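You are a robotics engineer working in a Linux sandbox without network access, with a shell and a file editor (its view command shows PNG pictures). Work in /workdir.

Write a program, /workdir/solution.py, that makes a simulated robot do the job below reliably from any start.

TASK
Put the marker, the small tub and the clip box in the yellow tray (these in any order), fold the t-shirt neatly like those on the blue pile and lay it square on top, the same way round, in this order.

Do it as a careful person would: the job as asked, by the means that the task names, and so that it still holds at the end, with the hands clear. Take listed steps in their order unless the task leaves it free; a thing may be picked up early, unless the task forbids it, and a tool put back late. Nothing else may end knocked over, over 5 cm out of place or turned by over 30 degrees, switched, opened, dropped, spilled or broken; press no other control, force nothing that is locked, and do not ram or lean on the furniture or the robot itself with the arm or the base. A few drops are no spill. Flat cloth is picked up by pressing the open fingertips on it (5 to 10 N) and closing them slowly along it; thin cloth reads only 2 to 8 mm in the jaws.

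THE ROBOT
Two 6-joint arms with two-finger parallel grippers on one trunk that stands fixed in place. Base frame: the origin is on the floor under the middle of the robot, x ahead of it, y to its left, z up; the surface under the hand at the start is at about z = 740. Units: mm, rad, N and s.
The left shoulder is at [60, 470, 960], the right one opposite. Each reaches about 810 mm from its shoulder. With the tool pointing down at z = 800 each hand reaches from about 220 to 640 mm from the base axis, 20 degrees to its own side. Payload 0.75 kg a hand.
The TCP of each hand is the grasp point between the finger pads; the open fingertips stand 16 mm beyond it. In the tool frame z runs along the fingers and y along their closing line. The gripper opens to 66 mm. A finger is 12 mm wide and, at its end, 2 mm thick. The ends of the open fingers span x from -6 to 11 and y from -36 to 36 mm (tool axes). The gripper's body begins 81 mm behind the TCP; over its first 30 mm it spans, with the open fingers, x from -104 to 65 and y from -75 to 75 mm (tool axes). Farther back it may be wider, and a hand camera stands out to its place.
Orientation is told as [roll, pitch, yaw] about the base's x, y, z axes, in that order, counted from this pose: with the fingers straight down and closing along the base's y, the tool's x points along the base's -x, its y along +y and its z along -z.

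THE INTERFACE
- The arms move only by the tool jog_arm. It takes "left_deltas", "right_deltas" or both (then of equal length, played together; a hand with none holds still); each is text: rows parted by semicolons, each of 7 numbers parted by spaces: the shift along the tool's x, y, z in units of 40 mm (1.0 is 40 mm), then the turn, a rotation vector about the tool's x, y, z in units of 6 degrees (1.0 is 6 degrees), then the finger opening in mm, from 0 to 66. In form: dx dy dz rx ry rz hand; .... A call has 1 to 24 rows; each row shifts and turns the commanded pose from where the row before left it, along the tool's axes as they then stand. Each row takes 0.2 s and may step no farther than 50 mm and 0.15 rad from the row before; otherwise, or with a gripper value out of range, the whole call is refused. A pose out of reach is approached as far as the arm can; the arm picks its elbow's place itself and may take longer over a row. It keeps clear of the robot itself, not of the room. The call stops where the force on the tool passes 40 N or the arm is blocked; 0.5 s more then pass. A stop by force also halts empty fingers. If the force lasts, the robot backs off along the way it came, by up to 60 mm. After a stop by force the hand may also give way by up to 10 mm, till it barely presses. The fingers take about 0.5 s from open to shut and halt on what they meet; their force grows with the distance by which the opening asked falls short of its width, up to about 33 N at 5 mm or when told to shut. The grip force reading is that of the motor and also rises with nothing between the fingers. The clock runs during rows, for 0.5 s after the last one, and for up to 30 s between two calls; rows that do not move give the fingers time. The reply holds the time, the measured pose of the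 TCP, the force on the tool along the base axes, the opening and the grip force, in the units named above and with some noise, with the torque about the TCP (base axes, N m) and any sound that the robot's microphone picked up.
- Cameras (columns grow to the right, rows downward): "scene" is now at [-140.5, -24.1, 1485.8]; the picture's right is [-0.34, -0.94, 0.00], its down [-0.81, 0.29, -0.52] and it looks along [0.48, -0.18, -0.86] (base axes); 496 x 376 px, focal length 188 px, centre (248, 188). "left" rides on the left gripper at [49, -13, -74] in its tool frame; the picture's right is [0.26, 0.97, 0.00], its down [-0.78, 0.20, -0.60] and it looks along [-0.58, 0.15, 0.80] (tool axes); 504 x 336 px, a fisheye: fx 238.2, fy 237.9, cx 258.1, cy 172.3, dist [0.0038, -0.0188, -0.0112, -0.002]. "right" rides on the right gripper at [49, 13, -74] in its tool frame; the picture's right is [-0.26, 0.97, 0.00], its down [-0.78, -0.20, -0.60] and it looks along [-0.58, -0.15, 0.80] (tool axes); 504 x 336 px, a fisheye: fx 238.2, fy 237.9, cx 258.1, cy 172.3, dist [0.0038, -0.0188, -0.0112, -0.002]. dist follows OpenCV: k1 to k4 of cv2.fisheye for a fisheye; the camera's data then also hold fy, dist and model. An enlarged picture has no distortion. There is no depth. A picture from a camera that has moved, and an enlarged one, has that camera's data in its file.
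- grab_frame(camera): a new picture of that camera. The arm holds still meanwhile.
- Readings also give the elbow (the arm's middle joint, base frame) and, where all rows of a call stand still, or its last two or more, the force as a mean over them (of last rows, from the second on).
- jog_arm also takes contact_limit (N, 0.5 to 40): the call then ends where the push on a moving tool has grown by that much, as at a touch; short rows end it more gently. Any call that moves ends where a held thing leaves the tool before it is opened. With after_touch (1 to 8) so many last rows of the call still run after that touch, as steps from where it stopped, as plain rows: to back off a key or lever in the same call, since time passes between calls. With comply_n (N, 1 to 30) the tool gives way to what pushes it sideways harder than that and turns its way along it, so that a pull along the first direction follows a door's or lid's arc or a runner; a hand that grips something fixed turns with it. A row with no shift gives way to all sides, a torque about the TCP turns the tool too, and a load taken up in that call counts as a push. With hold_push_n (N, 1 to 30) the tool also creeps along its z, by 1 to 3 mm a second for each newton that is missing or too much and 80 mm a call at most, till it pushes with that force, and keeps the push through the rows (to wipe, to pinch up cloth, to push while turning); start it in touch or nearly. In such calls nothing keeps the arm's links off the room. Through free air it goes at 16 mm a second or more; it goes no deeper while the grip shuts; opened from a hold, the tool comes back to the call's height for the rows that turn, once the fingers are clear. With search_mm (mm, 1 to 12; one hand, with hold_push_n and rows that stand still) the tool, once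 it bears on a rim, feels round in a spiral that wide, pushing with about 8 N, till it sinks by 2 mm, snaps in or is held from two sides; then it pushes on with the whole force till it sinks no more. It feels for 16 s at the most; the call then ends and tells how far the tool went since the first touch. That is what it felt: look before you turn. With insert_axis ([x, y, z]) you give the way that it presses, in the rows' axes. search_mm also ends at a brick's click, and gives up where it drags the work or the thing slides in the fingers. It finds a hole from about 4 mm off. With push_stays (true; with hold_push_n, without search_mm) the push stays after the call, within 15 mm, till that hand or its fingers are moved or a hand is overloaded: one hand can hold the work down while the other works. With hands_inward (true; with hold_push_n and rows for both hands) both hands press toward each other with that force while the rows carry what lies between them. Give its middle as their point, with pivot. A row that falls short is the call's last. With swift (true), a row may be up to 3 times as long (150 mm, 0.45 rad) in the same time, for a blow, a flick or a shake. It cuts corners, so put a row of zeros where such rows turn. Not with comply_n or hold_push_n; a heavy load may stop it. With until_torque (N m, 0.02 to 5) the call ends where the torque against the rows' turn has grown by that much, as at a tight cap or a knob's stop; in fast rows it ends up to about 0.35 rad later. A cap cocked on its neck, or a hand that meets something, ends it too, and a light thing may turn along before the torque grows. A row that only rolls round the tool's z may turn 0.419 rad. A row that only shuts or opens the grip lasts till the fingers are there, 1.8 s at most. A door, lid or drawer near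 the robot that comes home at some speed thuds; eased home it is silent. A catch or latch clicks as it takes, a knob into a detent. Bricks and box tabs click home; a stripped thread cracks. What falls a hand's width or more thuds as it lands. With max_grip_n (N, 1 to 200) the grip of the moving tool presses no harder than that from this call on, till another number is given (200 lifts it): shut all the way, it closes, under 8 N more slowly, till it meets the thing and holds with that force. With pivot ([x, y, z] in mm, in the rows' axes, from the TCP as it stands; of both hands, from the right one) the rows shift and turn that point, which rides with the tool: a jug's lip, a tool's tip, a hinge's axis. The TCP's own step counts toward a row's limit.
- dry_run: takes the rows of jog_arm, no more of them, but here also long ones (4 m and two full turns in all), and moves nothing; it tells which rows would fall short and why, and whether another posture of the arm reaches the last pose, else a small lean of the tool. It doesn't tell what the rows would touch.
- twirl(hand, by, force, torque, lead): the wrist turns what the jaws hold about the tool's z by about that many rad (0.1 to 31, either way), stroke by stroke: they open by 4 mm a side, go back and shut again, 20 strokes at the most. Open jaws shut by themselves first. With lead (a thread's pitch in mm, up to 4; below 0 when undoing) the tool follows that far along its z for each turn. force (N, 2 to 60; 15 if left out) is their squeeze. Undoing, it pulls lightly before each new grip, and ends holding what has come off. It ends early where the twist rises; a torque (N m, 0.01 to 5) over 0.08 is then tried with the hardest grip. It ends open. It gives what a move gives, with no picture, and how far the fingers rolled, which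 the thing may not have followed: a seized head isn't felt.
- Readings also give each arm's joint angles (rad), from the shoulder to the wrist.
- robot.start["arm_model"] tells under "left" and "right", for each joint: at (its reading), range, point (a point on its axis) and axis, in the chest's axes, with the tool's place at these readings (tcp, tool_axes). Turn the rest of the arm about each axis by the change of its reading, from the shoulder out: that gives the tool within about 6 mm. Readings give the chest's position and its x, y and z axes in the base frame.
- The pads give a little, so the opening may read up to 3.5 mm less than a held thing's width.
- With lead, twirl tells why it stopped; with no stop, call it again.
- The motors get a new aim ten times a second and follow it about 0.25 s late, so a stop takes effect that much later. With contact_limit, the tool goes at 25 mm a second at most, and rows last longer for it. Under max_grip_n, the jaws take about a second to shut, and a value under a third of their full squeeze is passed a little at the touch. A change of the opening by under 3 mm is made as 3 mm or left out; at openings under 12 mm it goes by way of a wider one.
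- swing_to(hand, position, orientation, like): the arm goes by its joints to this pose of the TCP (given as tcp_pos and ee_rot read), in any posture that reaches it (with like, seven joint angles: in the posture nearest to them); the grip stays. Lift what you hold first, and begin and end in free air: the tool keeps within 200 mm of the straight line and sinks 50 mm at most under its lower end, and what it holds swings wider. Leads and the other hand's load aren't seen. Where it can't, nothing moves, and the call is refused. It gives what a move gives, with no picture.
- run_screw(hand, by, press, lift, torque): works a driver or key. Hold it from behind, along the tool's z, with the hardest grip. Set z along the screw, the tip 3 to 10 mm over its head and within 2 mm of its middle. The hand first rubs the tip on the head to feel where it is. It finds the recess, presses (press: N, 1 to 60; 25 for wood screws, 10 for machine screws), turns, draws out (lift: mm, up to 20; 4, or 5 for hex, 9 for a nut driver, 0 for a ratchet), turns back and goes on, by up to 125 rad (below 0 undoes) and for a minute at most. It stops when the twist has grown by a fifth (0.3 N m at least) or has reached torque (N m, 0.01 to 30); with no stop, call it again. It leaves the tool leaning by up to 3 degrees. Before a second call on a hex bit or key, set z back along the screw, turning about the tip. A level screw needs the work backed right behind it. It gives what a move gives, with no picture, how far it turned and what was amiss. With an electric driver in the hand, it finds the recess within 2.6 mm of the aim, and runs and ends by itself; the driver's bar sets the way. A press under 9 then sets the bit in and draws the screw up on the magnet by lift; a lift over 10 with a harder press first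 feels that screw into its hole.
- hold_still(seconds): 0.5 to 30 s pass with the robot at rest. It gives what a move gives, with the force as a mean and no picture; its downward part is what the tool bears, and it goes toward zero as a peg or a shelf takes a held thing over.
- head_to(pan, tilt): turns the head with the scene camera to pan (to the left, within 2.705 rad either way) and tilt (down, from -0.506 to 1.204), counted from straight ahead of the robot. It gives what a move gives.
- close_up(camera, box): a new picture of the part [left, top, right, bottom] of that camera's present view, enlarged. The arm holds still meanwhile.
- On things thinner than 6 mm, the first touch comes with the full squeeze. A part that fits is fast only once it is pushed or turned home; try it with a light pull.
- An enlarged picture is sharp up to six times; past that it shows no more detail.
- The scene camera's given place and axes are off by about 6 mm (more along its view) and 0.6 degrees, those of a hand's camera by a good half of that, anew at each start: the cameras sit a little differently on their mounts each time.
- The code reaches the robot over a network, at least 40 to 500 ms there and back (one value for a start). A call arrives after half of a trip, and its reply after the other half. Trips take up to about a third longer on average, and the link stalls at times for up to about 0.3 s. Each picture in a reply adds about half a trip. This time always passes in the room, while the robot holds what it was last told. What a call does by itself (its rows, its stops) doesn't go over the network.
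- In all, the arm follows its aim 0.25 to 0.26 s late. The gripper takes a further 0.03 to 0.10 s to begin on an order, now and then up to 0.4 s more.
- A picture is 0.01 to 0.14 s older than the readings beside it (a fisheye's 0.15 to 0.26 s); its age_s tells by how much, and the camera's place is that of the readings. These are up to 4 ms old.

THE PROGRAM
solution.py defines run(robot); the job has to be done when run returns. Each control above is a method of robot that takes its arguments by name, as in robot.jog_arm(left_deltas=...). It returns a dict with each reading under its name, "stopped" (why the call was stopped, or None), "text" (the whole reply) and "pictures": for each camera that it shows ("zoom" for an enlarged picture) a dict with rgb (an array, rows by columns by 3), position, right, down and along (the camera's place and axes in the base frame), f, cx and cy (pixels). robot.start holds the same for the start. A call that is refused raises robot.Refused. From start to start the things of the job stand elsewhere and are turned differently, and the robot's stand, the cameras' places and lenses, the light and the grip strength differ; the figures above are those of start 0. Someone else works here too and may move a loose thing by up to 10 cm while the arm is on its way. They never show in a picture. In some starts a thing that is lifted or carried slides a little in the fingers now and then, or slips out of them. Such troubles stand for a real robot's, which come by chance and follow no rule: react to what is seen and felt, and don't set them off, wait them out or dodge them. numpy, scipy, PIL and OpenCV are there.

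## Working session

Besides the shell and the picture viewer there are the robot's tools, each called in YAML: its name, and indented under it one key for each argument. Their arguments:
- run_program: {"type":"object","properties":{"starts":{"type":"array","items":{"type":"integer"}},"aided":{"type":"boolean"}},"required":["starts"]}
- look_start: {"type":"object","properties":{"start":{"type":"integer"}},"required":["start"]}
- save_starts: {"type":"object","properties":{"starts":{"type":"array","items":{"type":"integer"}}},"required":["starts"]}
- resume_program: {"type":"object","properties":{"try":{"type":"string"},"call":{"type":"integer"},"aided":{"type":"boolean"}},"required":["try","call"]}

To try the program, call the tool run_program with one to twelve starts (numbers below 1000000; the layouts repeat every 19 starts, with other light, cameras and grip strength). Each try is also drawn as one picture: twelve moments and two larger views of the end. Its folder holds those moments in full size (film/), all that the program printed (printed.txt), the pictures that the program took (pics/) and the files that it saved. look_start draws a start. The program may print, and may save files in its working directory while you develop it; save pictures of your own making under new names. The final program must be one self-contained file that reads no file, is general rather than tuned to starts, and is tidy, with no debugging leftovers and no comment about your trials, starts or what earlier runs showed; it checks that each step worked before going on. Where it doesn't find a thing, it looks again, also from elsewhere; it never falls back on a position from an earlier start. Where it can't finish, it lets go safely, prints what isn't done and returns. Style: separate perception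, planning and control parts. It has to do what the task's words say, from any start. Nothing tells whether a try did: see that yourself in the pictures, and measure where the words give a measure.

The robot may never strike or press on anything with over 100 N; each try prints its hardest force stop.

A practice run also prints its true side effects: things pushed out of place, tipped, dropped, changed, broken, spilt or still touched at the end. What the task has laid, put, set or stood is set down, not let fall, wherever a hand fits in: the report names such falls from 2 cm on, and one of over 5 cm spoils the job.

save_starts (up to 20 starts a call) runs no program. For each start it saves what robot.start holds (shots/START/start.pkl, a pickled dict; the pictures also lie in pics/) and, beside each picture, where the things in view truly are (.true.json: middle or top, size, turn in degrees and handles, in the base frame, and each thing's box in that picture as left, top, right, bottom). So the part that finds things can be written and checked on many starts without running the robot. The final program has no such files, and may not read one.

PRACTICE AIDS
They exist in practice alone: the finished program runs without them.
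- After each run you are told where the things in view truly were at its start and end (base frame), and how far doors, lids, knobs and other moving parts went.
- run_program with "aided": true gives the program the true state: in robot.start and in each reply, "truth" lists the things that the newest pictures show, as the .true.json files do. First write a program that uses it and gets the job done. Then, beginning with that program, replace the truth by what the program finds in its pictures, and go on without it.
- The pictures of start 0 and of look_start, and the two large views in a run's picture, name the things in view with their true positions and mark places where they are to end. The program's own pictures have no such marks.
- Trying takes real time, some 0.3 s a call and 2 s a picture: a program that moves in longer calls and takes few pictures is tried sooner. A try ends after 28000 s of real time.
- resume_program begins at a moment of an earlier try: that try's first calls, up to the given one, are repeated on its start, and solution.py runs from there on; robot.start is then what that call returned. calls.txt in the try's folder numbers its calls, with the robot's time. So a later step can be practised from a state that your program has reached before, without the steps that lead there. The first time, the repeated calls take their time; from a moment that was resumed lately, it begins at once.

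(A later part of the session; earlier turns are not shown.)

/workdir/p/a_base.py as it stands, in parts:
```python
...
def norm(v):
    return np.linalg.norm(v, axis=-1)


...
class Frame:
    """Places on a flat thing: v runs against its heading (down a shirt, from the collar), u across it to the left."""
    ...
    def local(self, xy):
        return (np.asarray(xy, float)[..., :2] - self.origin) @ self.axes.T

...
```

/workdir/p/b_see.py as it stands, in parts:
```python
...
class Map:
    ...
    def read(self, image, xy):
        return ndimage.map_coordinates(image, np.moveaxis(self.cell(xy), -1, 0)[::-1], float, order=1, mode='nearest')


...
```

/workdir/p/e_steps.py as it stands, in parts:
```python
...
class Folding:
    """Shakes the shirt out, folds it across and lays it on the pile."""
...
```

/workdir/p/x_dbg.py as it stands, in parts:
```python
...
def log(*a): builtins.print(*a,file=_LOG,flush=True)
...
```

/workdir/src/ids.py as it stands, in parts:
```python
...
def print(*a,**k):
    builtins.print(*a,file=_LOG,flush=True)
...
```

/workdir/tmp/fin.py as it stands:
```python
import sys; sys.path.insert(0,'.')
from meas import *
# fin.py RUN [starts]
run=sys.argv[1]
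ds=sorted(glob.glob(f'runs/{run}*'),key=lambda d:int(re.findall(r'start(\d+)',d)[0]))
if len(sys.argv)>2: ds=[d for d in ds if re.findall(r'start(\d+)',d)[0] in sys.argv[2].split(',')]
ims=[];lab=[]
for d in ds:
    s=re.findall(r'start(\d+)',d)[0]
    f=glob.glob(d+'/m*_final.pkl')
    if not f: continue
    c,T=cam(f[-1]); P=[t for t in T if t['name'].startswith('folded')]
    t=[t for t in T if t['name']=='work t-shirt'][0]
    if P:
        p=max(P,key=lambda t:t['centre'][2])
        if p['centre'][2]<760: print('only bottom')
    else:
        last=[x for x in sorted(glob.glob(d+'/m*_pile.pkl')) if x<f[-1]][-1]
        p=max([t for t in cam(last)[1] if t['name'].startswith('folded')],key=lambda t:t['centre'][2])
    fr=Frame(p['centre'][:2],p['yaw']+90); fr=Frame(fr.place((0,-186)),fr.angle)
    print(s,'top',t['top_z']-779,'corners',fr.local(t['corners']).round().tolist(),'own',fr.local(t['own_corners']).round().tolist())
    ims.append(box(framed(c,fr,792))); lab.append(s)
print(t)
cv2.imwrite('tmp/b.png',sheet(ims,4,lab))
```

View /workdir/tmp/a.png

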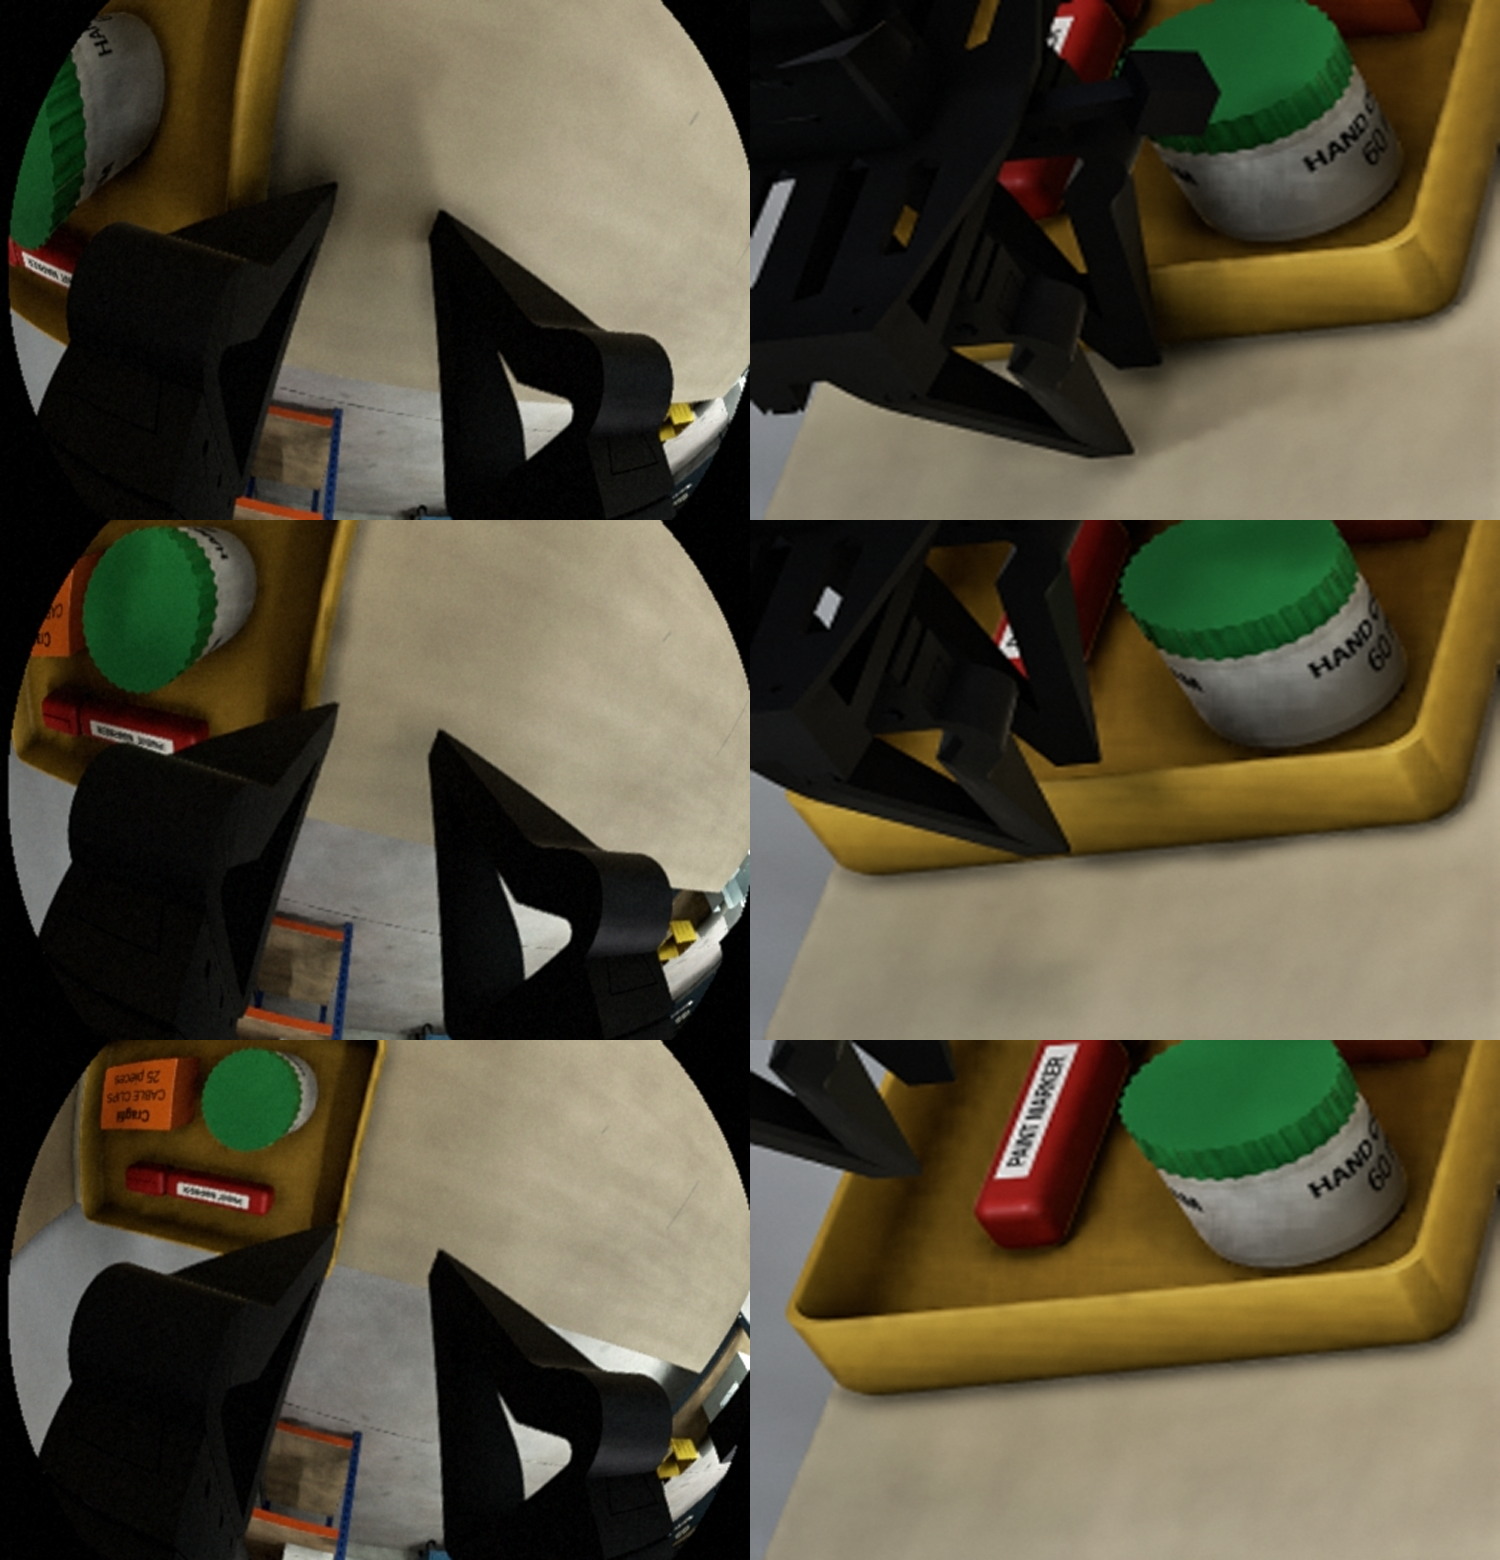

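```bash
cd /workdir && python3 tmp/fin.py 026 | cut -c1-150 | head -12; diff old/p026/c2_shirt.py old/p027/c2_shirt.py
```

```text
44 top 50.0 corners [[-152.0, 361.0], [-146.0, 48.0], [147.0, 36.0], [143.0, 359.0]] own [[70.0, 45.0], [-7.0, 126.0], [35.0, 194.0], [-47.0, 144.0]]
45 top 42.0 corners [[-143.0, 373.0], [-140.0, 31.0], [146.0, 33.0], [143.0, 359.0]] own [[52.0, 72.0], [-30.0, 95.0], [39.0, 162.0], [-53.0, 135.0]]
46 top 35.0 corners [[-150.0, 362.0], [-143.0, 20.0], [132.0, 25.0], [133.0, 367.0]] own [[50.0, 76.0], [-38.0, 70.0], [45.0, 148.0], [-47.0, 167.0]]
47 top 56.0 corners [[-132.0, 361.0], [-139.0, 19.0], [134.0, 21.0], [142.0, 362.0]] own [[45.0, 76.0], [-2.0, 132.0], [46.0, 144.0], [-24.0, 153.0]]
48 top 38.0 corners [[-172.0, 394.0], [-141.0, 27.0], [141.0, 39.0], [140.0, 359.0]] own [[-122.0, 281.0], [-49.0, 392.0], [34.0, 177.0], [-47.0, 123.
49 top 44.0 corners [[-153.0, 355.0], [-145.0, 25.0], [141.0, 30.0], [138.0, 360.0]] own [[43.0, 68.0], [-37.0, 80.0], [39.0, 152.0], [-56.0, 146.0]]
50 top 44.0 corners [[-154.0, 356.0], [-132.0, 14.0], [141.0, 24.0], [140.0, 373.0]] own [[48.0, 90.0], [-23.0, 97.0], [50.0, 137.0], [-51.0, 143.0]]
51 top 37.0 corners [[-138.0, 359.0], [-147.0, 18.0], [141.0, 26.0], [128.0, 367.0]] own [[62.0, 69.0], [-31.0, 90.0], [44.0, 127.0], [-23.0, 145.0]]
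52 top 43.0 corners [[-166.0, 330.0], [-135.0, 24.0], [132.0, 36.0], [141.0, 367.0]] own [[22.0, 95.0], [-55.0, 79.0], [6.0, 130.0], [-55.0, 158.0]]
53 top 54.0 corners [[-141.0, 374.0], [-137.0, 35.0], [142.0, 31.0], [144.0, 357.0]] own [[59.0, 68.0], [1.0, 136.0], [59.0, 179.0], [-36.0, 118.0]]
54 top 46.0 corners [[-137.0, 365.0], [-136.0, 30.0], [145.0, 28.0], [143.0, 352.0]] own [[54.0, 56.0], [-9.0, 100.0], [39.0, 149.0], [-53.0, 155.0]]
{'name': 'work t-shirt', 'centre': [424.0, -187.0, 791.0], 'corners': [[224.0, -254.0, 807.0], [537.0, -373.0, 785.0], [640.0, -111.0, 784.0], [336.0,
12c12
< CROSS_HOLDS = {LEFT: vec(-172, 379), RIGHT: vec(198, 364)}
---
> CROSS_HOLDS = {LEFT: vec(-172, 372), RIGHT: vec(198, 363)}
14c14
< HEM_MARGIN, FOLD_MARGIN = 32.0, 32.0
---
> HEM_MARGIN, FOLD_MARGIN = 32.0, 30.0
16c16
< LIFT, DRAWING_HEIGHT = 55.0, 328.0
---
> LIFT, DRAWING_HEIGHT = 55.0, 326.0
87,88c87,89
<     level = max(np.clip(2 * fold - SHIRT_LENGTH + HEM_MARGIN, 100, 146), 292 - shirt.place((SIDE_LINES[RIGHT], 0))[0])
<     places = {hand: shirt.place([(SIDE_LINES[hand], v)]) for hand, v in ((LEFT, fold - FOLD_MARGIN), (RIGHT, level))}
---
>     length = fold(SIDE_LINES[LEFT])
>     level = max(np.clip(2 * length - SHIRT_LENGTH + HEM_MARGIN, 102, 140), 292 - shirt.place((SIDE_LINES[RIGHT], 0))[0])
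>     places = {hand: shirt.place([(SIDE_LINES[hand], v)]) for hand, v in ((LEFT, length - FOLD_MARGIN), (RIGHT, level))}
91c92
<     return {LEFT: left, RIGHT: level_hold(RIGHT, places[RIGHT], shirt.angle - 172, 56, lean)}
---
>     return {LEFT: left, RIGHT: level_hold(RIGHT, places[RIGHT], shirt.angle - 172, 64, lean)}
98,99c99,100
<     level, turn = shirt.local(middle)[1] - fold / 2 - 14, (pile.angle - shirt.angle) % 360
<     farthest = at(pile.place((-180, level + norm(holds[LEFT].xy - middle))), PILE_HEIGHT + DRAWING_HEIGHT)
---
>     level, turn = shirt.local(middle)[1] - fold(0) / 2 - 14, (pile.angle - shirt.angle) % 360
>     farthest = at(pile.place((-165, level + norm(holds[LEFT].xy - middle))), PILE_HEIGHT + DRAWING_HEIGHT)
110a112,113
>     laying[LEFT] = [(tip + vec(*pile.axes[0], 0) * np.interp(pile.local(tip)[0], (-165, -110), (20, 0)), *turned)
>                     for tip, *turned in laying[LEFT]]
```

View /workdir/tmp/b.png

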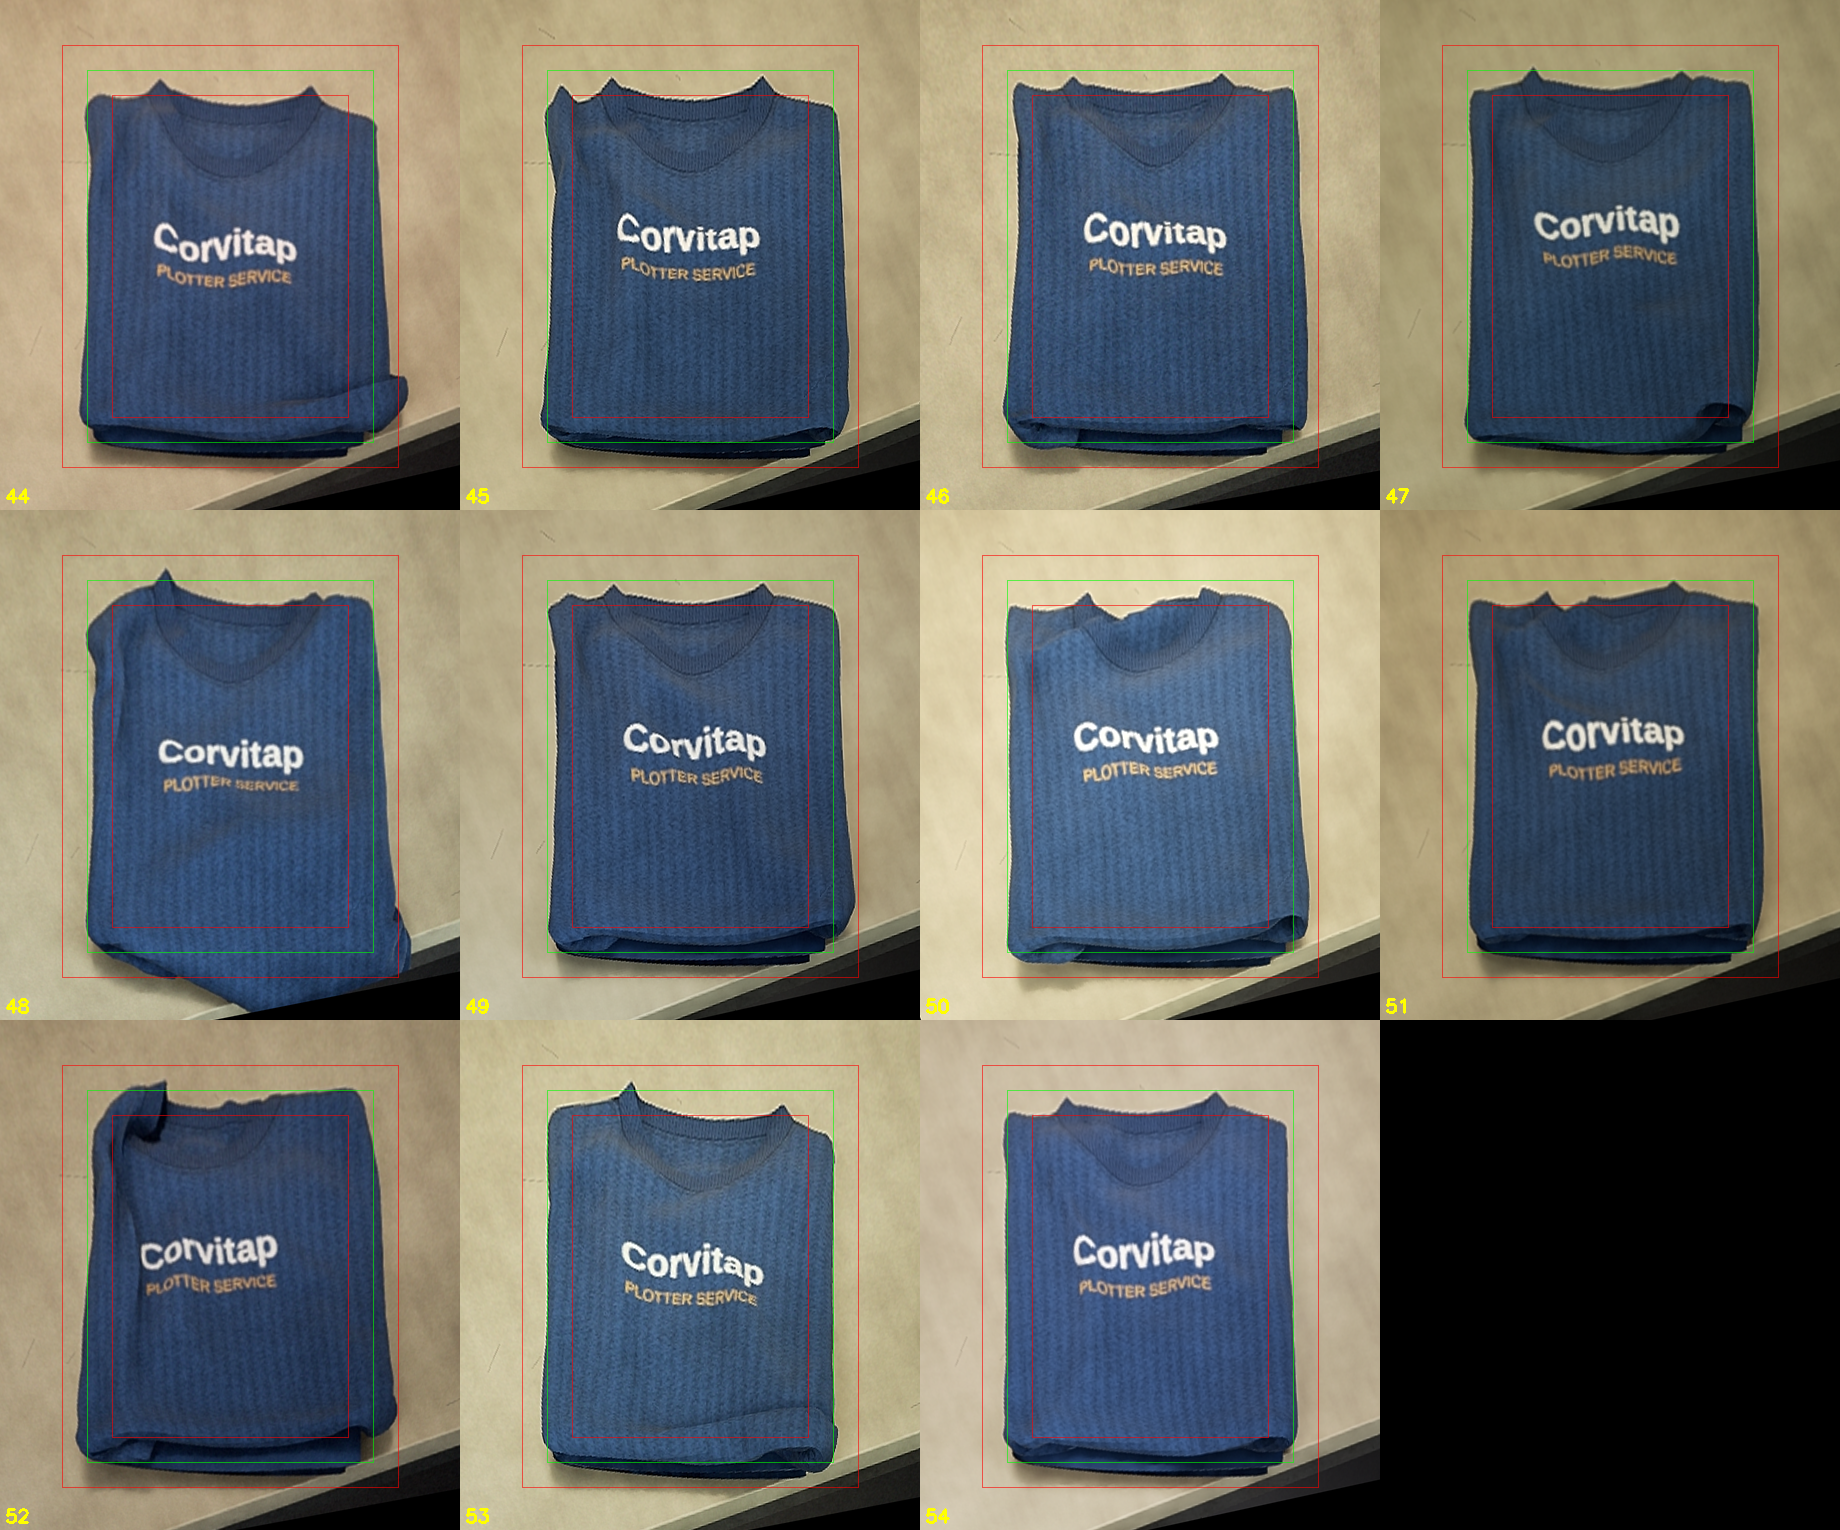

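```bash
cd /workdir && cat tmp/wid.py; sed -n '/lay_on_pile/,/LAID/p' runs/027_start62/log.txt | cut -c1-250
```

```text
import sys; sys.path.insert(0,'.')
from meas import *
def num(s): return np.array([float(x) for x in re.findall(r'-?\d+\.?\d*',s)])
for run in sys.argv[1:]:
  for d in sorted(glob.glob(f'runs/{run}*'),key=lambda d:int(re.findall(r'start(\d+)',d)[0])):
    s=re.findall(r'start(\d+)',d)[0]
    f=glob.glob(d+'/m*_final.pkl')
    if not f: continue
    L=open(d+'/log.txt').read(); L=L[L.rindex('## Folding.lay_on_pile'):]; L=L[:L.index('LAID')]
    sf=num(re.findall(r'=> see_folded (.*)',L)[0]); sh=Frame(sf[:2],sf[2])
    see=[x for x in sorted(glob.glob(d+'/m*_see.pkl')) if x<f[-1]][-1]
    T=pickle.load(open(see,'rb'))[-1]['truth']; t=[t for t in T if t['name']=='work t-shirt'][0]
    rows=[l for l in L.split('\n') if l.startswith('  #')]
    k=[i for i,l in enumerate(rows) if 'max_grip' in l][0]
    def hand(l,h):
        m=re.search(' '+h+r'(\[.*?\]) e.*? F(\[.*?\]) w([\d.]+)',l); return (num(m[1]),num(m[2]),float(m[3])) if m else None
    print(run,s,'fold',round(sf[3]),'hemL',sh.local(t['own_corners'][0]).round(),'hemR',sh.local(t['own_corners'][1]).round(),'pinch',sh.local(hand(rows[k],'R')[0]).round(),'z',hand(rows[k],'R')[0][2],'F',hand(rows[k],'R')[1][2],'R',[hand(l,'R')[2] for l in rows[k:] if hand(l,'R') and hand(l,'R')[2]<15],'L',[hand(l,'L')[2] for l in rows[k:] if hand(l,'L') and hand(l,'L')[2]<15])
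## Folding.lay_on_pile () call 175 t 276.1 real 1295
## Folding.see_folded () call 175 t 276.1 real 1295
## Folding.see (8, 180) call 175 t 276.1 real 1295
=> see (<<run_path>.Cloth object at 0x7ffa29e263f0>, F(218,242;179.4))
=> see_folded (F(218,242;179.4), 377.5 376 379)
## Folding.pinch ({left:H(566,96;-181;[20. -0.]), right:H(328,110;12;[26.  6.])}, {left:2.6, right:4.4}, {right:[18.  -0.2]}) call 177 t 276.1 real 1298
  #178 t=281.4 r=1301 n=8 {'swift': True} L[563.  98. 849.] e[-3.  2. -1.] a[0. 1. 0.] F[-8.  7. -0.] w55.5 R[324. 105. 855.] e[-5. -5.  5.] a[-1.  1. -0.] F[ -3. -10.   0.] w66.0 
  #179 t=282.9 r=1302 n=2 {} L[563.  95. 773.] e[-3. -1.  5.] a[ 0.  1. -0.] F[ 1. -1.  2.] w55.5 R[324. 105. 775.] e[-4. -5.  7.] a[-0.  0.  0.] F[0. 0. 1.] w66.0 
  #180 t=284.0 r=1308 n=1 {} L[565.  94. 767.] e[-1. -2. -1.] a[ 0. -0. -0.] F[ 2. -0.  2.] w55.5 R[327. 110. 762.] e[-1. -1. -6.] a[-1.  0. -0.] F[ -4. -10.   0.] w66.0 
  #181 t=285.1 r=1320 n=1 {} R[330. 111. 764.] e[ 2.  1. -4.] a[-0. -0.  0.] F[-2. -7.  1.] w66.0 
  #182 t=286.9 r=1338 n=2 {} L[567.  93. 746.] e[ 1. -3.  4.] a[-0. -1. -0.] F[-7.  4.  8.] w55.5 R[332. 115. 751.] e[4. 5. 9.] a[ 1. -1.  0.] F[-3. -8.  8.] w62.1 
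  #183 t=288.5 r=1364 n=3 {'hold_push_n': 12, 'insert_axis': [0.05887080361918186, 6.335975032880155e-18, 0.9982656096419739]} L[571.  91. 746.] e[ 5. -5.  4.] a[-1. -1. -0.] F[-8.  6. 11.] w55.5 R[335. 120. 751.] e[6. 9. 9.] a[ 1. -1.  0.] F[ -4. -1
  #184 t=294.6 r=1468 n=2 {'max_grip_n': 200, 'hold_push_n': 12, 'insert_axis': [0.05887080361918186, 6.335975032880155e-18, 0.9982656096419739]} L[575.  88. 746.] e[ 4. -3. -0.] a[-1. -1. -0.] F[-8.  4. 14.] w6.6 R[339. 121. 751.] e[ 5.  1. -0.] a[ 
  #185 t=296.9 r=1503 n=4 {} L[564. 100. 758.] e[-11.  11. -43.] a[ 2.  2. -0.] F[-0. -0. -3.] w4.8 R[337. 109. 768.] e[ -2. -12. -38.] a[-2.  0. -0.] F[ 3. 10. -2.] w6.0 
=> pinch {left:H(566,96;-181;[20. -0.]), right:H(328,110;12;[26.  6.])}
  #189 t=311.0 r=1738 n=45 {} L[ 357.  -27. 1244.] e[ 7. -1. -5.] a[ 1. -0.  0.] F[-4.  6. -5.] w4.5 R[ 572. -119. 1245.] e[-1.  6. -4.] a[1. 1. 0.] F[-1.  0.  0.] w5.7 
  #190 t=312.5 r=1757 n=3 {} L[ 357.  -27. 1244.] e[ 7. -1. -5.] a[ 1. -0.  0.] F[-4.  4. -5.] w4.5 R[ 572. -119. 1245.] e[-0.  6. -4.] a[1. 1. 0.] F[-1.  2.  2.] w5.7 
  #192 t=316.8 r=1836 n=14 {} L[ 263. -282. 1097.] e[11.  1. -8.] a[ 1. -1.  0.] F[1. 5. 1.] w4.5 R[ 471. -397. 1091.] e[  4.   4. -14.] a[ 1.  2. -0.] F[5. 3. 3.] w5.7 
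  #194 t=320.0 r=1897 n=8 {} L[ 269. -248.  956.] e[ 4.  1. -3.] a[ 1. -1.  1.] F[-2.  8.  2.] w4.5 R[ 484. -352.  958.] e[-1.  1. -1.] a[ 1. -0.  0.] F[-9. -0. -3.] w5.7 
  #196 t=323.1 r=1959 n=6 {} L[ 303. -152.  884.] e[ 2.  3. -3.] a[ 0. -0.  0.] F[-4.  6. -0.] w4.5 R[ 519. -254.  885.] e[-4. -1. -1.] a[1. 1. 0.] F[-9. -2. -1.] w5.7 
  #198 t=326.2 r=2012 n=8 {} L[351. -14. 797.] e[ -3.   3. -14.] a[1. 1. 0.] F[ 7. -8. -0.] w4.8 R[ 572. -113.  799.] e[-5.  1. -1.] a[0. 0. 0.] F[-1.  1.  4.] w5.4 
  #199 t=327.6 r=2029 n=2 {} L[352. -11. 795.] e[ -3.   5. -16.] a[1. 1. 0.] F[ 4. -3. -2.] w21.9 R[ 573. -113.  798.] e[-3.  1. -2.] a[ 0. -0.  0.] F[1. 1. 2.] w21.6 
  #200 t=329.6 r=2049 n=5 {} L[380.  24. 919.] e[ -4.  -0. -25.] a[2. 2. 0.] F[ 1. -2. -2.] w21.9 R[ 582. -119.  910.] e[ -2.  -4. -30.] a[-1.  2. -0.] F[ 6.  3. -1.] w21.6 
  #201 t=332.1 r=2058 n=8 {'swift': True} L[337. 475. 971.] e[-3. -5. -9.] a[-1.  2. -0.] F[5. 0. 2.] w21.9 R[ 341. -477.  972.] e[ 1.  3. -8.] a[0. 1. 1.] F[ 4. -1.  1.] w21.6 
LAID F(651,-250;-17.9) print in pile frame [ 14.9 -26.2] 3.0
=> lay_on_pile None
## Pile.put_back () call 202 t 332.1 real 2059
## Pile.find ([ 447.9 -188.2]) call 202 t 332.1 real 2059
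=> find F(448,-188;-20.8)
PILE [([448.0, -189.0, 769.0], -21.0), ([462.0, -182.0, 749.0], -24.0)]
## Pile.push (left, (F(403,-18;-20.8), F(388,-34;-17.2), F(374,-51;-13.5), F(361,-69;-9.9), F(349,-88;-6.2), F(339,-107;-2.6), F(329,-127;1.0))) call 203 t 332.1 real 2060
  #204 t=336.0 r=2062 n=6 {'swift': True} L[424.  34. 918.] e[ 3.  5. -2.] a[1. 0. 0.] F[-6.  5. -1.] w66.0 
  #205 t=337.5 r=2064 n=3 {} L[420.  25. 786.] e[2. 4. 1.] a[ 1.  0. -0.] F[ 1. -0.  2.] w66.0 
  #206 t=338.6 r=2064 n=1 {} L[418.  21. 784.] e[ 0.  0. -1.] a[-0. -0.  0.] F[ 1. -0.  0.] w66.0 
  #207 t=339.9 r=2065 n=2 {} L[416.  20. 749.] e[-2.  1. -3.] a[0. 0. 0.] F[-1.  2.  1.] w66.0 
  #208 t=341.1 r=2066 n=1 {} L[415.  20. 749.] e[-3.  1. -3.] a[0. 0. 0.] F[-3.  3.  0.] w66.0 
  #209 t=344.8 r=2102 n=14 {} L[ 330. -126.  751.] e[ 1.  1. -2.] a[0. 0. 1.] F[-5. 10.  1.] w66.0 
  #210 t=346.8 r=2106 n=5 {} L[328. -84. 905.] e[ -0.  -2. -28.] a[2. 1. 0.] F[-0. -1. -2.] w66.0 
=> push None
## Pile.find ([ 434.  -268.3]) call 210 t 346.8 real 2106
  #211 t=348.9 r=2107 n=6 {'swift': True} L[339. 480. 966.] e[ -1.  -0. -14.] a[-0.  2. -1.] F[ 3.  1. -0.] w66.0 
=> find F(433,-268;7.2)
PILE [([433.0, -269.0, 769.0], 7.0), ([448.0, -257.0, 749.0], 4.0)]
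## Pile.push (right, (F(366,-133;7.2), F(362,-162;10.5), F(360,-192;13.8), F(360,-221;17.1), F(361,-251;20.4), F(364,-280;23.7), F(369,-309;27.0))) call 212 t 348.9 real 2108
  #213 t=351.8 r=2110 n=5 {'swift': True} R[358. -84. 922.] e[-2. -1.  2.] a[-0.  1.  0.] F[-4. -7. -1.] w66.0 
  #214 t=353.3 r=2112 n=3 {} R[360. -91. 792.] e[-0.  0.  7.] a[-0.  0.  0.] F[0. 1. 1.] w66.0 
  #215 t=354.4 r=2112 n=1 {} R[360. -91. 782.] e[-0. -0. -3.] a[-0.  0. -0.] F[1. 1. 1.] w66.0 
  #216 t=355.8 r=2113 n=2 {} R[360. -94. 748.] e[-1. -1. -4.] a[ 0.  0. -0.] F[1. 1. 2.] w66.0 
  #217 t=356.9 r=2114 n=1 {} R[359. -94. 747.] e[-2. -1. -5.] a[-0.  0. -0.] F[-3. -5.  0.] w66.0 
  #218 t=360.7 r=2146 n=14 {} R[ 368. -306.  747.] e[-0.  3. -6.] a[-0. -0. -0.] F[1. 5. 5.] w65.7 
  #219 t=362.7 r=2151 n=5 {} R[ 347. -270.  913.] e[ -1.  -1. -20.] a[-1.  1. -1.] F[ 1. -0. -2.] w66.0 
=> push None
## Pile.find ([ 477.6 -414.2]) call 219 t 362.7 real 2151
  #220 t=365.1 r=2152 n=6 {'swift': True} R[ 126. -719. 1063.] e[-4.  1. -7.] a[ 1.  0. -0.] F[ 1.  3. -3.] w66.0 
=> find F(481,-412;30.2)
PILE []
## Pile.push (right, (F(444,-268;30.2), F(463,-289;27.5), F(481,-311;24.8), F(499,-334;22.1), F(515,-357;19.3), F(530,-381;16.6), F(544,-406;13.9))) call 221 t 365.1 real 2153
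  #222 t=368.2 r=2154 n=7 {'swift': True} R[ 412. -236.  918.] e[ -7. -11.  -2.] a[-0.  1. -0.] F[-3. -2. -0.] w66.0 
  #223 t=369.7 r=2155 n=3 {} R[ 419. -232.  788.] e[-4. -0.  3.] a[-0.  0.  0.] F[0. 0. 2.] w66.0 
  #224 t=370.9 r=2157 n=1 {} R[ 420. -235.  781.] e[-3. -3. -4.] a[-0.  1.  0.] F[-2. -1.  2.] w66.0 
  #225 t=372.1 r=2157 n=1 {} R[ 422. -233.  781.] e[-0. -1. -4.] a[0. 0. 0.] F[-3. -4.  2.] w66.0 
  #226 t=373.4 r=2158 n=2 {} R[ 424. -234.  752.] e[ 1. -0. -0.] a[-0. -0.  0.] F[-2. -3.  2.] w66.0 
  #227 t=377.2 r=2182 n=14 {} R[ 545. -398.  754.] e[2. 8. 1.] a[ 1. -0.  0.] F[-5. -0.  5.] w66.0 
  #228 t=379.1 r=2189 n=5 {} R[ 536. -363.  911.] e[  3.  -0. -22.] a[-1.  2. -0.] F[ 1. -0. -3.] w66.0 
=> push None
## Pile.find ([ 538.8 -554.9]) call 228 t 379.1 real 2189
  #229 t=381.3 r=2190 n=6 {'swift': True} R[ 136. -711. 1069.] e[ 6.  9. -1.] a[ 0.  0. -0.] F[-2.  2. -2.] w66.0 
=> find F(534,-548;16.1)
PILE []
## Pile.push (right, (F(553,-394;16.1), F(571,-422;11.8), F(587,-451;7.5), F(601,-482;3.2), F(612,-513;-1.2), F(621,-545;-5.5), F(628,-578;-9.8))) call 230 t 381.3 real 2191
  #231 t=384.4 r=2192 n=7 {'swift': True} R[ 533. -341.  915.] e[-7.  5. -5.] a[0. 1. 0.] F[-4. -1. -1.] w66.0 
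  #232 t=386.0 r=2193 n=3 {} R[ 539. -348.  788.] e[-3.  5.  3.] a[ 0.  1. -0.] F[2. 1. 2.] w66.0 
  #233 t=387.1 r=2193 n=1 {} R[ 542. -355.  784.] e[ 0. -1. -1.] a[-0.  0.  0.] F[2. 1. 1.] w66.0 
  #234 t=388.5 r=2194 n=2 {} R[ 543. -358.  751.] e[ 1. -3. -1.] a[-0.  0.  0.] F[0. 0. 1.] w66.0 
  #235 t=392.2 r=2219 n=14 {} R[ 629. -575.  748.] e[ 2.  3. -5.] a[0. 0. 0.] F[-10.   1.   2.] w66.0 
  #236 t=394.3 r=2227 n=5 {} R[ 638. -539.  906.] e[  3.  -6. -27.] a[ 0.  2. -0.] F[10. -0. -0.] w66.0 
=> push None
## Pile.find ([ 543.1 -708.4]) call 236 t 394.3 real 2227
  #237 t=396.6 r=2228 n=6 {'swift': True} R[ 134. -720. 1059.] e[  4.   0. -11.] a[1. 1. 0.] F[-0.  0. -3.] w66.0 
=> find F(543,-706;-8.2)
PILE []
=> put_back None
## Tidying.slide (F(370,149;0.6)) call 239 t 396.6 real 2230
## Tidying.find (tray) call 239 t 396.6 real 2230
=> find F(769,473;89.5)
## Tidying.find (tray, [769.  473.1], 250) call 240 t 396.6 real 2230
=> find F(770,474;89.3)
  #242 t=401.5 r=2232 n=5 {'swift': True} L[655. 476. 869.] e[-7.  1. -1.] a[-0.  1. -0.] F[-10.   0.  -1.] w30.0 
  #243 t=402.9 r=2233 n=2 {} L[657. 476. 800.] e[-5.  1.  0.] a[-0.  1. -0.] F[-2.  0.  1.] w30.0 
  #244 t=404.0 r=2233 n=1 {} L[663. 474. 798.] e[ 1. -1. -2.] a[ 0.  0. -0.] F[-10.   1.   1.] w30.0 
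  #245 t=405.6 r=2234 n=3 {} L[664. 473. 752.] e[ 2. -2. -0.] a[0. 0. 0.] F[2. 1. 0.] w30.0 
  #246 t=406.9 r=2235 n=1 {'max_grip_n': 200} L[664. 472. 750.] e[ 2. -3. -2.] a[0. 0. 0.] F[5. 0. 9.] w3.3 
  #247 t=411.1 r=2238 n=16 {} L[378. 258. 752.] e[10.  1. -2.] a[-0. -1.  1.] F[ 8. -1. 10.] w2.7 
  #248 t=412.2 r=2240 n=1 {} L[369. 257. 752.] e[-0. -0. -2.] a[ 0. -0. -0.] F[ 7. -2.  7.] w2.7 
  #249 t=413.8 r=2241 n=2 {} L[363. 257. 751.] e[-5. -0. -3.] a[ 0.  0. -1.] F[ 2. -1.  1.] w16.5 
  #250 t=415.5 r=2241 n=4 {} L[361. 261. 865.] e[ -8.   4. -15.] a[ 2.  2. -1.] F[ 0. -1. -3.] w16.5 
  #251 t=417.3 r=2243 n=4 {'swift': True} L[336. 478. 966.] e[ -4.  -2. -14.] a[0. 2. 0.] F[ 2.  0. -2.] w16.5 R[ 332. -484.  978.] e[-8. -4. -2.] a[ 0.  1. -1.] F[-3.  1. -2.] w66.0 
## Tidying.find (tray) call 251 t 417.3 real 2243
=> find F(370,147;1.0)
## Tidying.find (tray, [370.5 147.3], 250) call 252 t 417.3 real 2243
=> find F(371,148;0.7)
=> slide None
## Tidying.fill () call 253 t 417.3 real 2244
=> fill None
END 2245
```

```bash
cd /workdir && cat > tmp/skew.py <<'E'
import sys; sys.path.insert(0,'.')
from meas import *
def num(s): return np.array([float(x) for x in re.findall(r'-?\d+\.?\d*',s)])
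R=[]
for run in sys.argv[1:]:
  for d in sorted(glob.glob(f'runs/{run}*'),key=lambda d:int(re.findall(r'start(\d+)',d)[0])):
    s=re.findall(r'start(\d+)',d)[0]
    f=glob.glob(d+'/m*_final.pkl')
    if not f: continue
    L=open(d+'/log.txt').read(); L=L[L.rindex('## Folding.lay_on_pile'):]; laid=num(re.findall(r'in pile frame (.*)',L)[0]); L=L[:L.index('LAID')]
    sf=num(re.findall(r'=> see_folded (.*)',L)[0]); sh=Frame(sf[:2],sf[2])
    rows=[l for l in L.split('\n') if l.startswith('  #')]
    k=[i for i,l in enumerate(rows) if 'max_grip' in l][0]; k0=[i for i,l in enumerate(rows) if 'hold_push' in l][0]-1
    def hand(l,h):
        m=re.search(' '+h+r'(\[.*?\]) e(\[.*?\]) .*? F(\[.*?\]) w([\d.]+)',l); return (num(m[1]),num(m[2]),num(m[3]),float(m[4])) if m else None
    k1=[i for i,l in enumerate(rows) if re.search(r' n=[345]\d ',l)][0]
    a=[sh.local(hand(rows[i],h)[0]) for i in (k0,k) for h in 'LR']
    z=[hand(rows[i],'L')[0][2]-hand(rows[i],'R')[0][2] for i in range(k1+1,len(rows)-3)]
    span=norm(hand(rows[k1],'L')[0]-hand(rows[k1],'R')[0])-norm(a[2]-a[3])
    pv=laid[1]+189*np.cos(np.radians(laid[2]))-189; pu=laid[0]-189*np.sin(np.radians(laid[2]))
    print(run,s,'ang',laid[2],'print u,v',round(pu),round(pv),'| touch L',a[0].round(),'R',a[1].round(),'shut L',a[2].round(),'R',a[3].round(),'du',round(a[0][0]-a[1][0]),round(a[2][0]-a[3][0]),'dz',z,'span',round(span),'w',hand(rows[k1],'L')[3],hand(rows[k1],'R')[3],'fold',sf[3:])
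    R.append((laid[2],pu,pv,a[0][0]-a[1][0],a[2][0]-a[3][0],z[0],span,hand(rows[k1],'L')[3],hand(rows[k1],'R')[3],a[3][1],sf[3]))
R=np.array(R); np.set_printoptions(precision=2,suppress=True,linewidth=200); print('ang pu pv du0 du1 dz span wL wR vR fold'); print(np.corrcoef(R.T)[:3]); print(R.std(0))
E
python3 tmp/skew.py 026 027
```

```text
026 44 ang -1.9 print u,v 6 -9 | touch L [143. 339.] R [129. 102.] shut L [146. 345.] R [126. 107.] du 14 20 dz [np.float64(-6.0), np.float64(-9.0)] span -4 w 4.0 5.9 fold [371.5]
026 45 ang -2.1 print u,v 3 -17 | touch L [144. 357.] R [130. 126.] shut L [147. 364.] R [127. 133.] du 13 19 dz [np.float64(-4.0), np.float64(-3.0)] span -5 w 5.0 6.7 fold [387.]
026 46 ang -2.2 print u,v -1 -19 | touch L [146. 348.] R [130. 109.] shut L [153. 358.] R [122. 116.] du 16 31 dz [np.float64(-2.0), np.float64(-4.0)] span -9 w 3.4 5.2 fold [377.5]
026 47 ang 2.3 print u,v -1 -28 | touch L [145. 352.] R [131. 123.] shut L [147. 358.] R [126. 131.] du 14 21 dz [np.float64(1.0), np.float64(-2.0)] span 4 w 6.1 4.0 fold [383.3]
026 48 ang -0.4 print u,v -5 -9 | touch L [143. 347.] R [127. 114.] shut L [145. 354.] R [123. 117.] du 16 22 dz [np.float64(-4.0), np.float64(-1.0)] span -1 w 6.2 4.4 fold [379.1]
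026 49 ang -1.9 print u,v -6 -19 | touch L [145. 347.] R [132. 107.] shut L [149. 356.] R [125. 115.] du 13 24 dz [np.float64(-2.0), np.float64(-6.0)] span -3 w 5.3 7.0 fold [376.4]
026 50 ang -1.0 print u,v 2 -26 | touch L [145. 360.] R [128. 135.] shut L [150. 368.] R [121. 141.] du 17 29 dz [np.float64(0.0), np.float64(-7.0)] span -3 w 6.2 4.6 fold [391.]
026 51 ang 2.1 print u,v 2 -28 | touch L [145. 356.] R [130. 124.] shut L [149. 366.] R [124. 130.] du 15 25 dz [np.float64(-1.0), np.float64(-5.0)] span -10 w 3.6 6.0 fold [385.5]
026 52 ang 4.0 print u,v 15 -22 | touch L [142. 348.] R [131. 110.] shut L [147. 354.] R [123. 116.] du 12 25 dz [np.float64(-3.0), np.float64(-7.0)] span -22 w 4.9 7.3 fold [378.5]
026 53 ang -4.8 print u,v -2 -11 | touch L [141. 354.] R [129. 129.] shut L [146. 360.] R [126. 132.] du 12 20 dz [np.float64(-3.0), np.float64(-6.0)] span 0 w 5.5 5.8 fold [386.]
026 54 ang 2.3 print u,v 4 -21 | touch L [143. 341.] R [130. 101.] shut L [146. 346.] R [123. 106.] du 13 23 dz [np.float64(-1.0), np.float64(-5.0)] span -2 w 4.3 4.3 fold [374.]
027 55 ang -3.9 print u,v -2 -12 | touch L [142. 349.] R [126. 112.] shut L [147. 356.] R [119. 119.] du 16 28 dz [np.float64(-1.0), np.float64(6.0), np.float64(-7.0), np.float64(-7.0), np.float64(-4.0)] span -1 w 6.8 6.5 fold [378. 378. 378.]
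027 56 ang -4.3 print u,v -1 -18 | touch L [145. 346.] R [130. 106.] shut L [149. 355.] R [127. 113.] du 15 22 dz [np.float64(-1.0), np.float64(9.0), np.float64(-4.0), np.float64(-22.0), np.float64(-7.0)] span -3 w 6.4 6.7 fold [376. 376. 376.]
027 57 ang 0.0 print u,v 1 -28 | touch L [142. 358.] R [130. 133.] shut L [147. 366.] R [123. 140.] du 12 24 dz [np.float64(-3.0), np.float64(4.0), np.float64(-2.0), np.float64(2.0), np.float64(-1.0)] span -3 w 6.2 6.2 fold [384.6 381.  388. ]
027 58 ang -1.2 print u,v -2 -13 | touch L [142. 341.] R [128. 103.] shut L [146. 350.] R [125. 111.] du 14 21 dz [np.float64(2.0), np.float64(6.0), np.float64(-3.0), np.float64(-1.0), np.float64(-3.0)] span -2 w 5.9 7.6 fold [373. 373. 373.]
027 59 ang -0.7 print u,v -2 -13 | touch L [145. 348.] R [130. 108.] shut L [150. 360.] R [124. 115.] du 14 26 dz [np.float64(-2.0), np.float64(5.0), np.float64(-2.0), np.float64(-11.0), np.float64(-5.0)] span -12 w 5.7 6.7 fold [375.8 374.  378. ]
027 60 ang 1.5 print u,v 0 -18 | touch L [142. 354.] R [128. 123.] shut L [146. 362.] R [121. 131.] du 15 26 dz [np.float64(-18.0), np.float64(7.0), np.float64(0.0), np.float64(-5.0), np.float64(-8.0)] span -7 w 4.3 5.4 fold [382.7 380.  385. ]
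027 61 ang -5.9 print u,v 2 -13 | touch L [143. 359.] R [128. 130.] shut L [149. 369.] R [122. 138.] du 15 27 dz [np.float64(-8.0), np.float64(4.0), np.float64(-4.0), np.float64(-7.0), np.float64(-8.0)] span -6 w 4.4 6.4 fold [384. 380. 388.]
027 62 ang 3.0 print u,v 5 -26 | touch L [145. 351.] R [126. 115.] shut L [150. 359.] R [120. 122.] du 20 31 dz [np.float64(-1.0), np.float64(6.0), np.float64(-2.0), np.float64(-1.0), np.float64(-2.0)] span -4 w 4.5 5.7 fold [377.5 376.  379. ]
027 63 ang -1.6 print u,v -3 -14 | touch L [143. 353.] R [126. 117.] shut L [148. 360.] R [122. 124.] du 17 26 dz [np.float64(-1.0), np.float64(6.0), np.float64(-5.0), np.float64(-22.0), np.float64(-6.0)] span -1 w 6.2 6.0 fold [380. 378. 382.]
027 64 ang 1.6 print u,v -1 -17 | touch L [146. 356.] R [127. 121.] shut L [152. 367.] R [120. 131.] du 19 32 dz [np.float64(-5.0), np.float64(-15.0), np.float64(-2.0), np.float64(0.0), np.float64(-7.0)] span -8 w 4.5 7.0 fold [371.9 360.  384. ]
027 65 ang -7.1 print u,v -1 -15 | touch L [143. 353.] R [130. 118.] shut L [148. 362.] R [123. 127.] du 13 25 dz [np.float64(-2.0), np.float64(10.0), np.float64(-2.0), np.float64(-4.0), np.float64(-2.0)] span -1 w 4.1 6.1 fold [377.6 373.  382. ]
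027 66 ang -1.3 print u,v 3 -14 | touch L [143. 353.] R [127. 118.] shut L [148. 361.] R [121. 128.] du 16 27 dz [np.float64(1.0), np.float64(6.0), np.float64(-2.0), np.float64(-4.0), np.float64(-5.0)] span -1 w 4.1 6.7 fold [379.4 376.  382. ]
ang pu pv du0 du1 dz span wL wR vR fold
[[ 1.    0.41 -0.58  0.16  0.14 -0.02 -0.36 -0.12 -0.21 -0.09 -0.07]
 [ 0.41  1.   -0.29 -0.17  0.   -0.05 -0.57 -0.35  0.1  -0.03  0.04]
 [-0.58 -0.29  1.   -0.03 -0.22 -0.18  0.13  0.07  0.27 -0.36 -0.39]]
[ 2.85  4.2   5.99  2.03  3.5   3.94  5.16  0.99  0.96 10.14  5.03]
```

```bash
cd /workdir && for r in $(ls runs | cut -c1-3 | uniq); do f=$(ls -d runs/${r}_* | head -1)/solution.py; n=$(ls -d runs/${r}_* | wc -l); echo "-- $r ($n)"; grep -A2 -E "over_pile\(\(-|LAY *=|lay *= *\[" $f | cut -c1-190 | head -5; done 2>/dev/null | tail -75
```

```text
-- 002 (1)
-- 003 (1)
-- 004 (1)
-- 005 (3)
-- 006 (6)
-- 007 (10)
-- 008 (4)
-- 009 (6)
-- 010 (6)
-- 011 (8)
-- 012 (6)
-- 013 (6)
-- 014 (12)
-- 015 (6)
-- 016 (1)
-- 017 (1)
-- 018 (1)
-- 019 (12)
-- 020 (12)
-- 021 (12)
-- 022 (1)
                    over_pile((-50, 330), (-185, 305), (-165, 245), (-135, 180), (-70, 130), (15, 85), (90, 52), (121, 32)),
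                    stretch=1.02)

-- 023 (12)
                    over_pile((-50, 330), (-185, 305), (-165, 245), (-135, 180), (-70, 130), (15, 85), (90, 52), (121, 32)),
                    stretch=1.02)

--
    legs=carrying(holds, first, over_pile((-50, 330), (-185, 305)), over_pile((-165, 245), (-135, 180), (-70, 130), (15, 85), (90, 52), (121, 32)), stretch=V['stretch'])
-- 024 (12)
                    over_pile((-50, 330), (-185, 305), (-165, 245), (-135, 180), (-70, 130), (15, 85), (90, 52), (121, 32)),
                    stretch=1.02)

--
    return carrying(holds, first, over_pile((-50, 330), (-185, 305),(-165, 245), (-135, 180), (-70, 130), (15, 85), (90, 52), (121, 32)), stretch=1.02)
-- 025 (12)
                    over_pile((-50, 330), (short - 185, 305), (short / 2 - 165, 245), (-135, 180), (-70, 130), (15, 85), (90, 52), (121, 32)),
                    stretch=1.02)

-- 026 (12)
        over_pile((-50, DRAWING_HEIGHT + 20 + short), (short - 185, DRAWING_HEIGHT + short), (short / 2 - 165, 250),
                  (-135, 180), (-70, 130), (15, 85), (90, 52), (121, 32)), stretch=1.02)
    laying[RIGHT][-3:] = [(tip - (0, 0, lower), *turned) for (tip, *turned), lower in zip(laying[RIGHT][-3:], (3, 7, 11))]
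-- 027 (12)
        over_pile((-50, DRAWING_HEIGHT + 20 + short), (short - 185, DRAWING_HEIGHT + short), (short / 2 - 165, 250),
                  (-135, 180), (-70, 130), (15, 85), (90, 52), (121, 32)), stretch=1.02)
    laying[RIGHT][-3:] = [(tip - (0, 0, lower), *turned) for (tip, *turned), lower in zip(laying[RIGHT][-3:], (3, 7, 11))]
-- 028 (1)
        over_pile((-50, DRAWING_HEIGHT + 20 + short), (short - 185, DRAWING_HEIGHT + short), (short / 2 - 165, 250),
                  (-135, 180), (-70, 130), (15, 85), (90, 52), (121, 32)), stretch=1.02)
    laying[RIGHT][-3:] = [(tip - (0, 0, lower), *turned) for (tip, *turned), lower in zip(laying[RIGHT][-3:], (3, 7, 11))]
```

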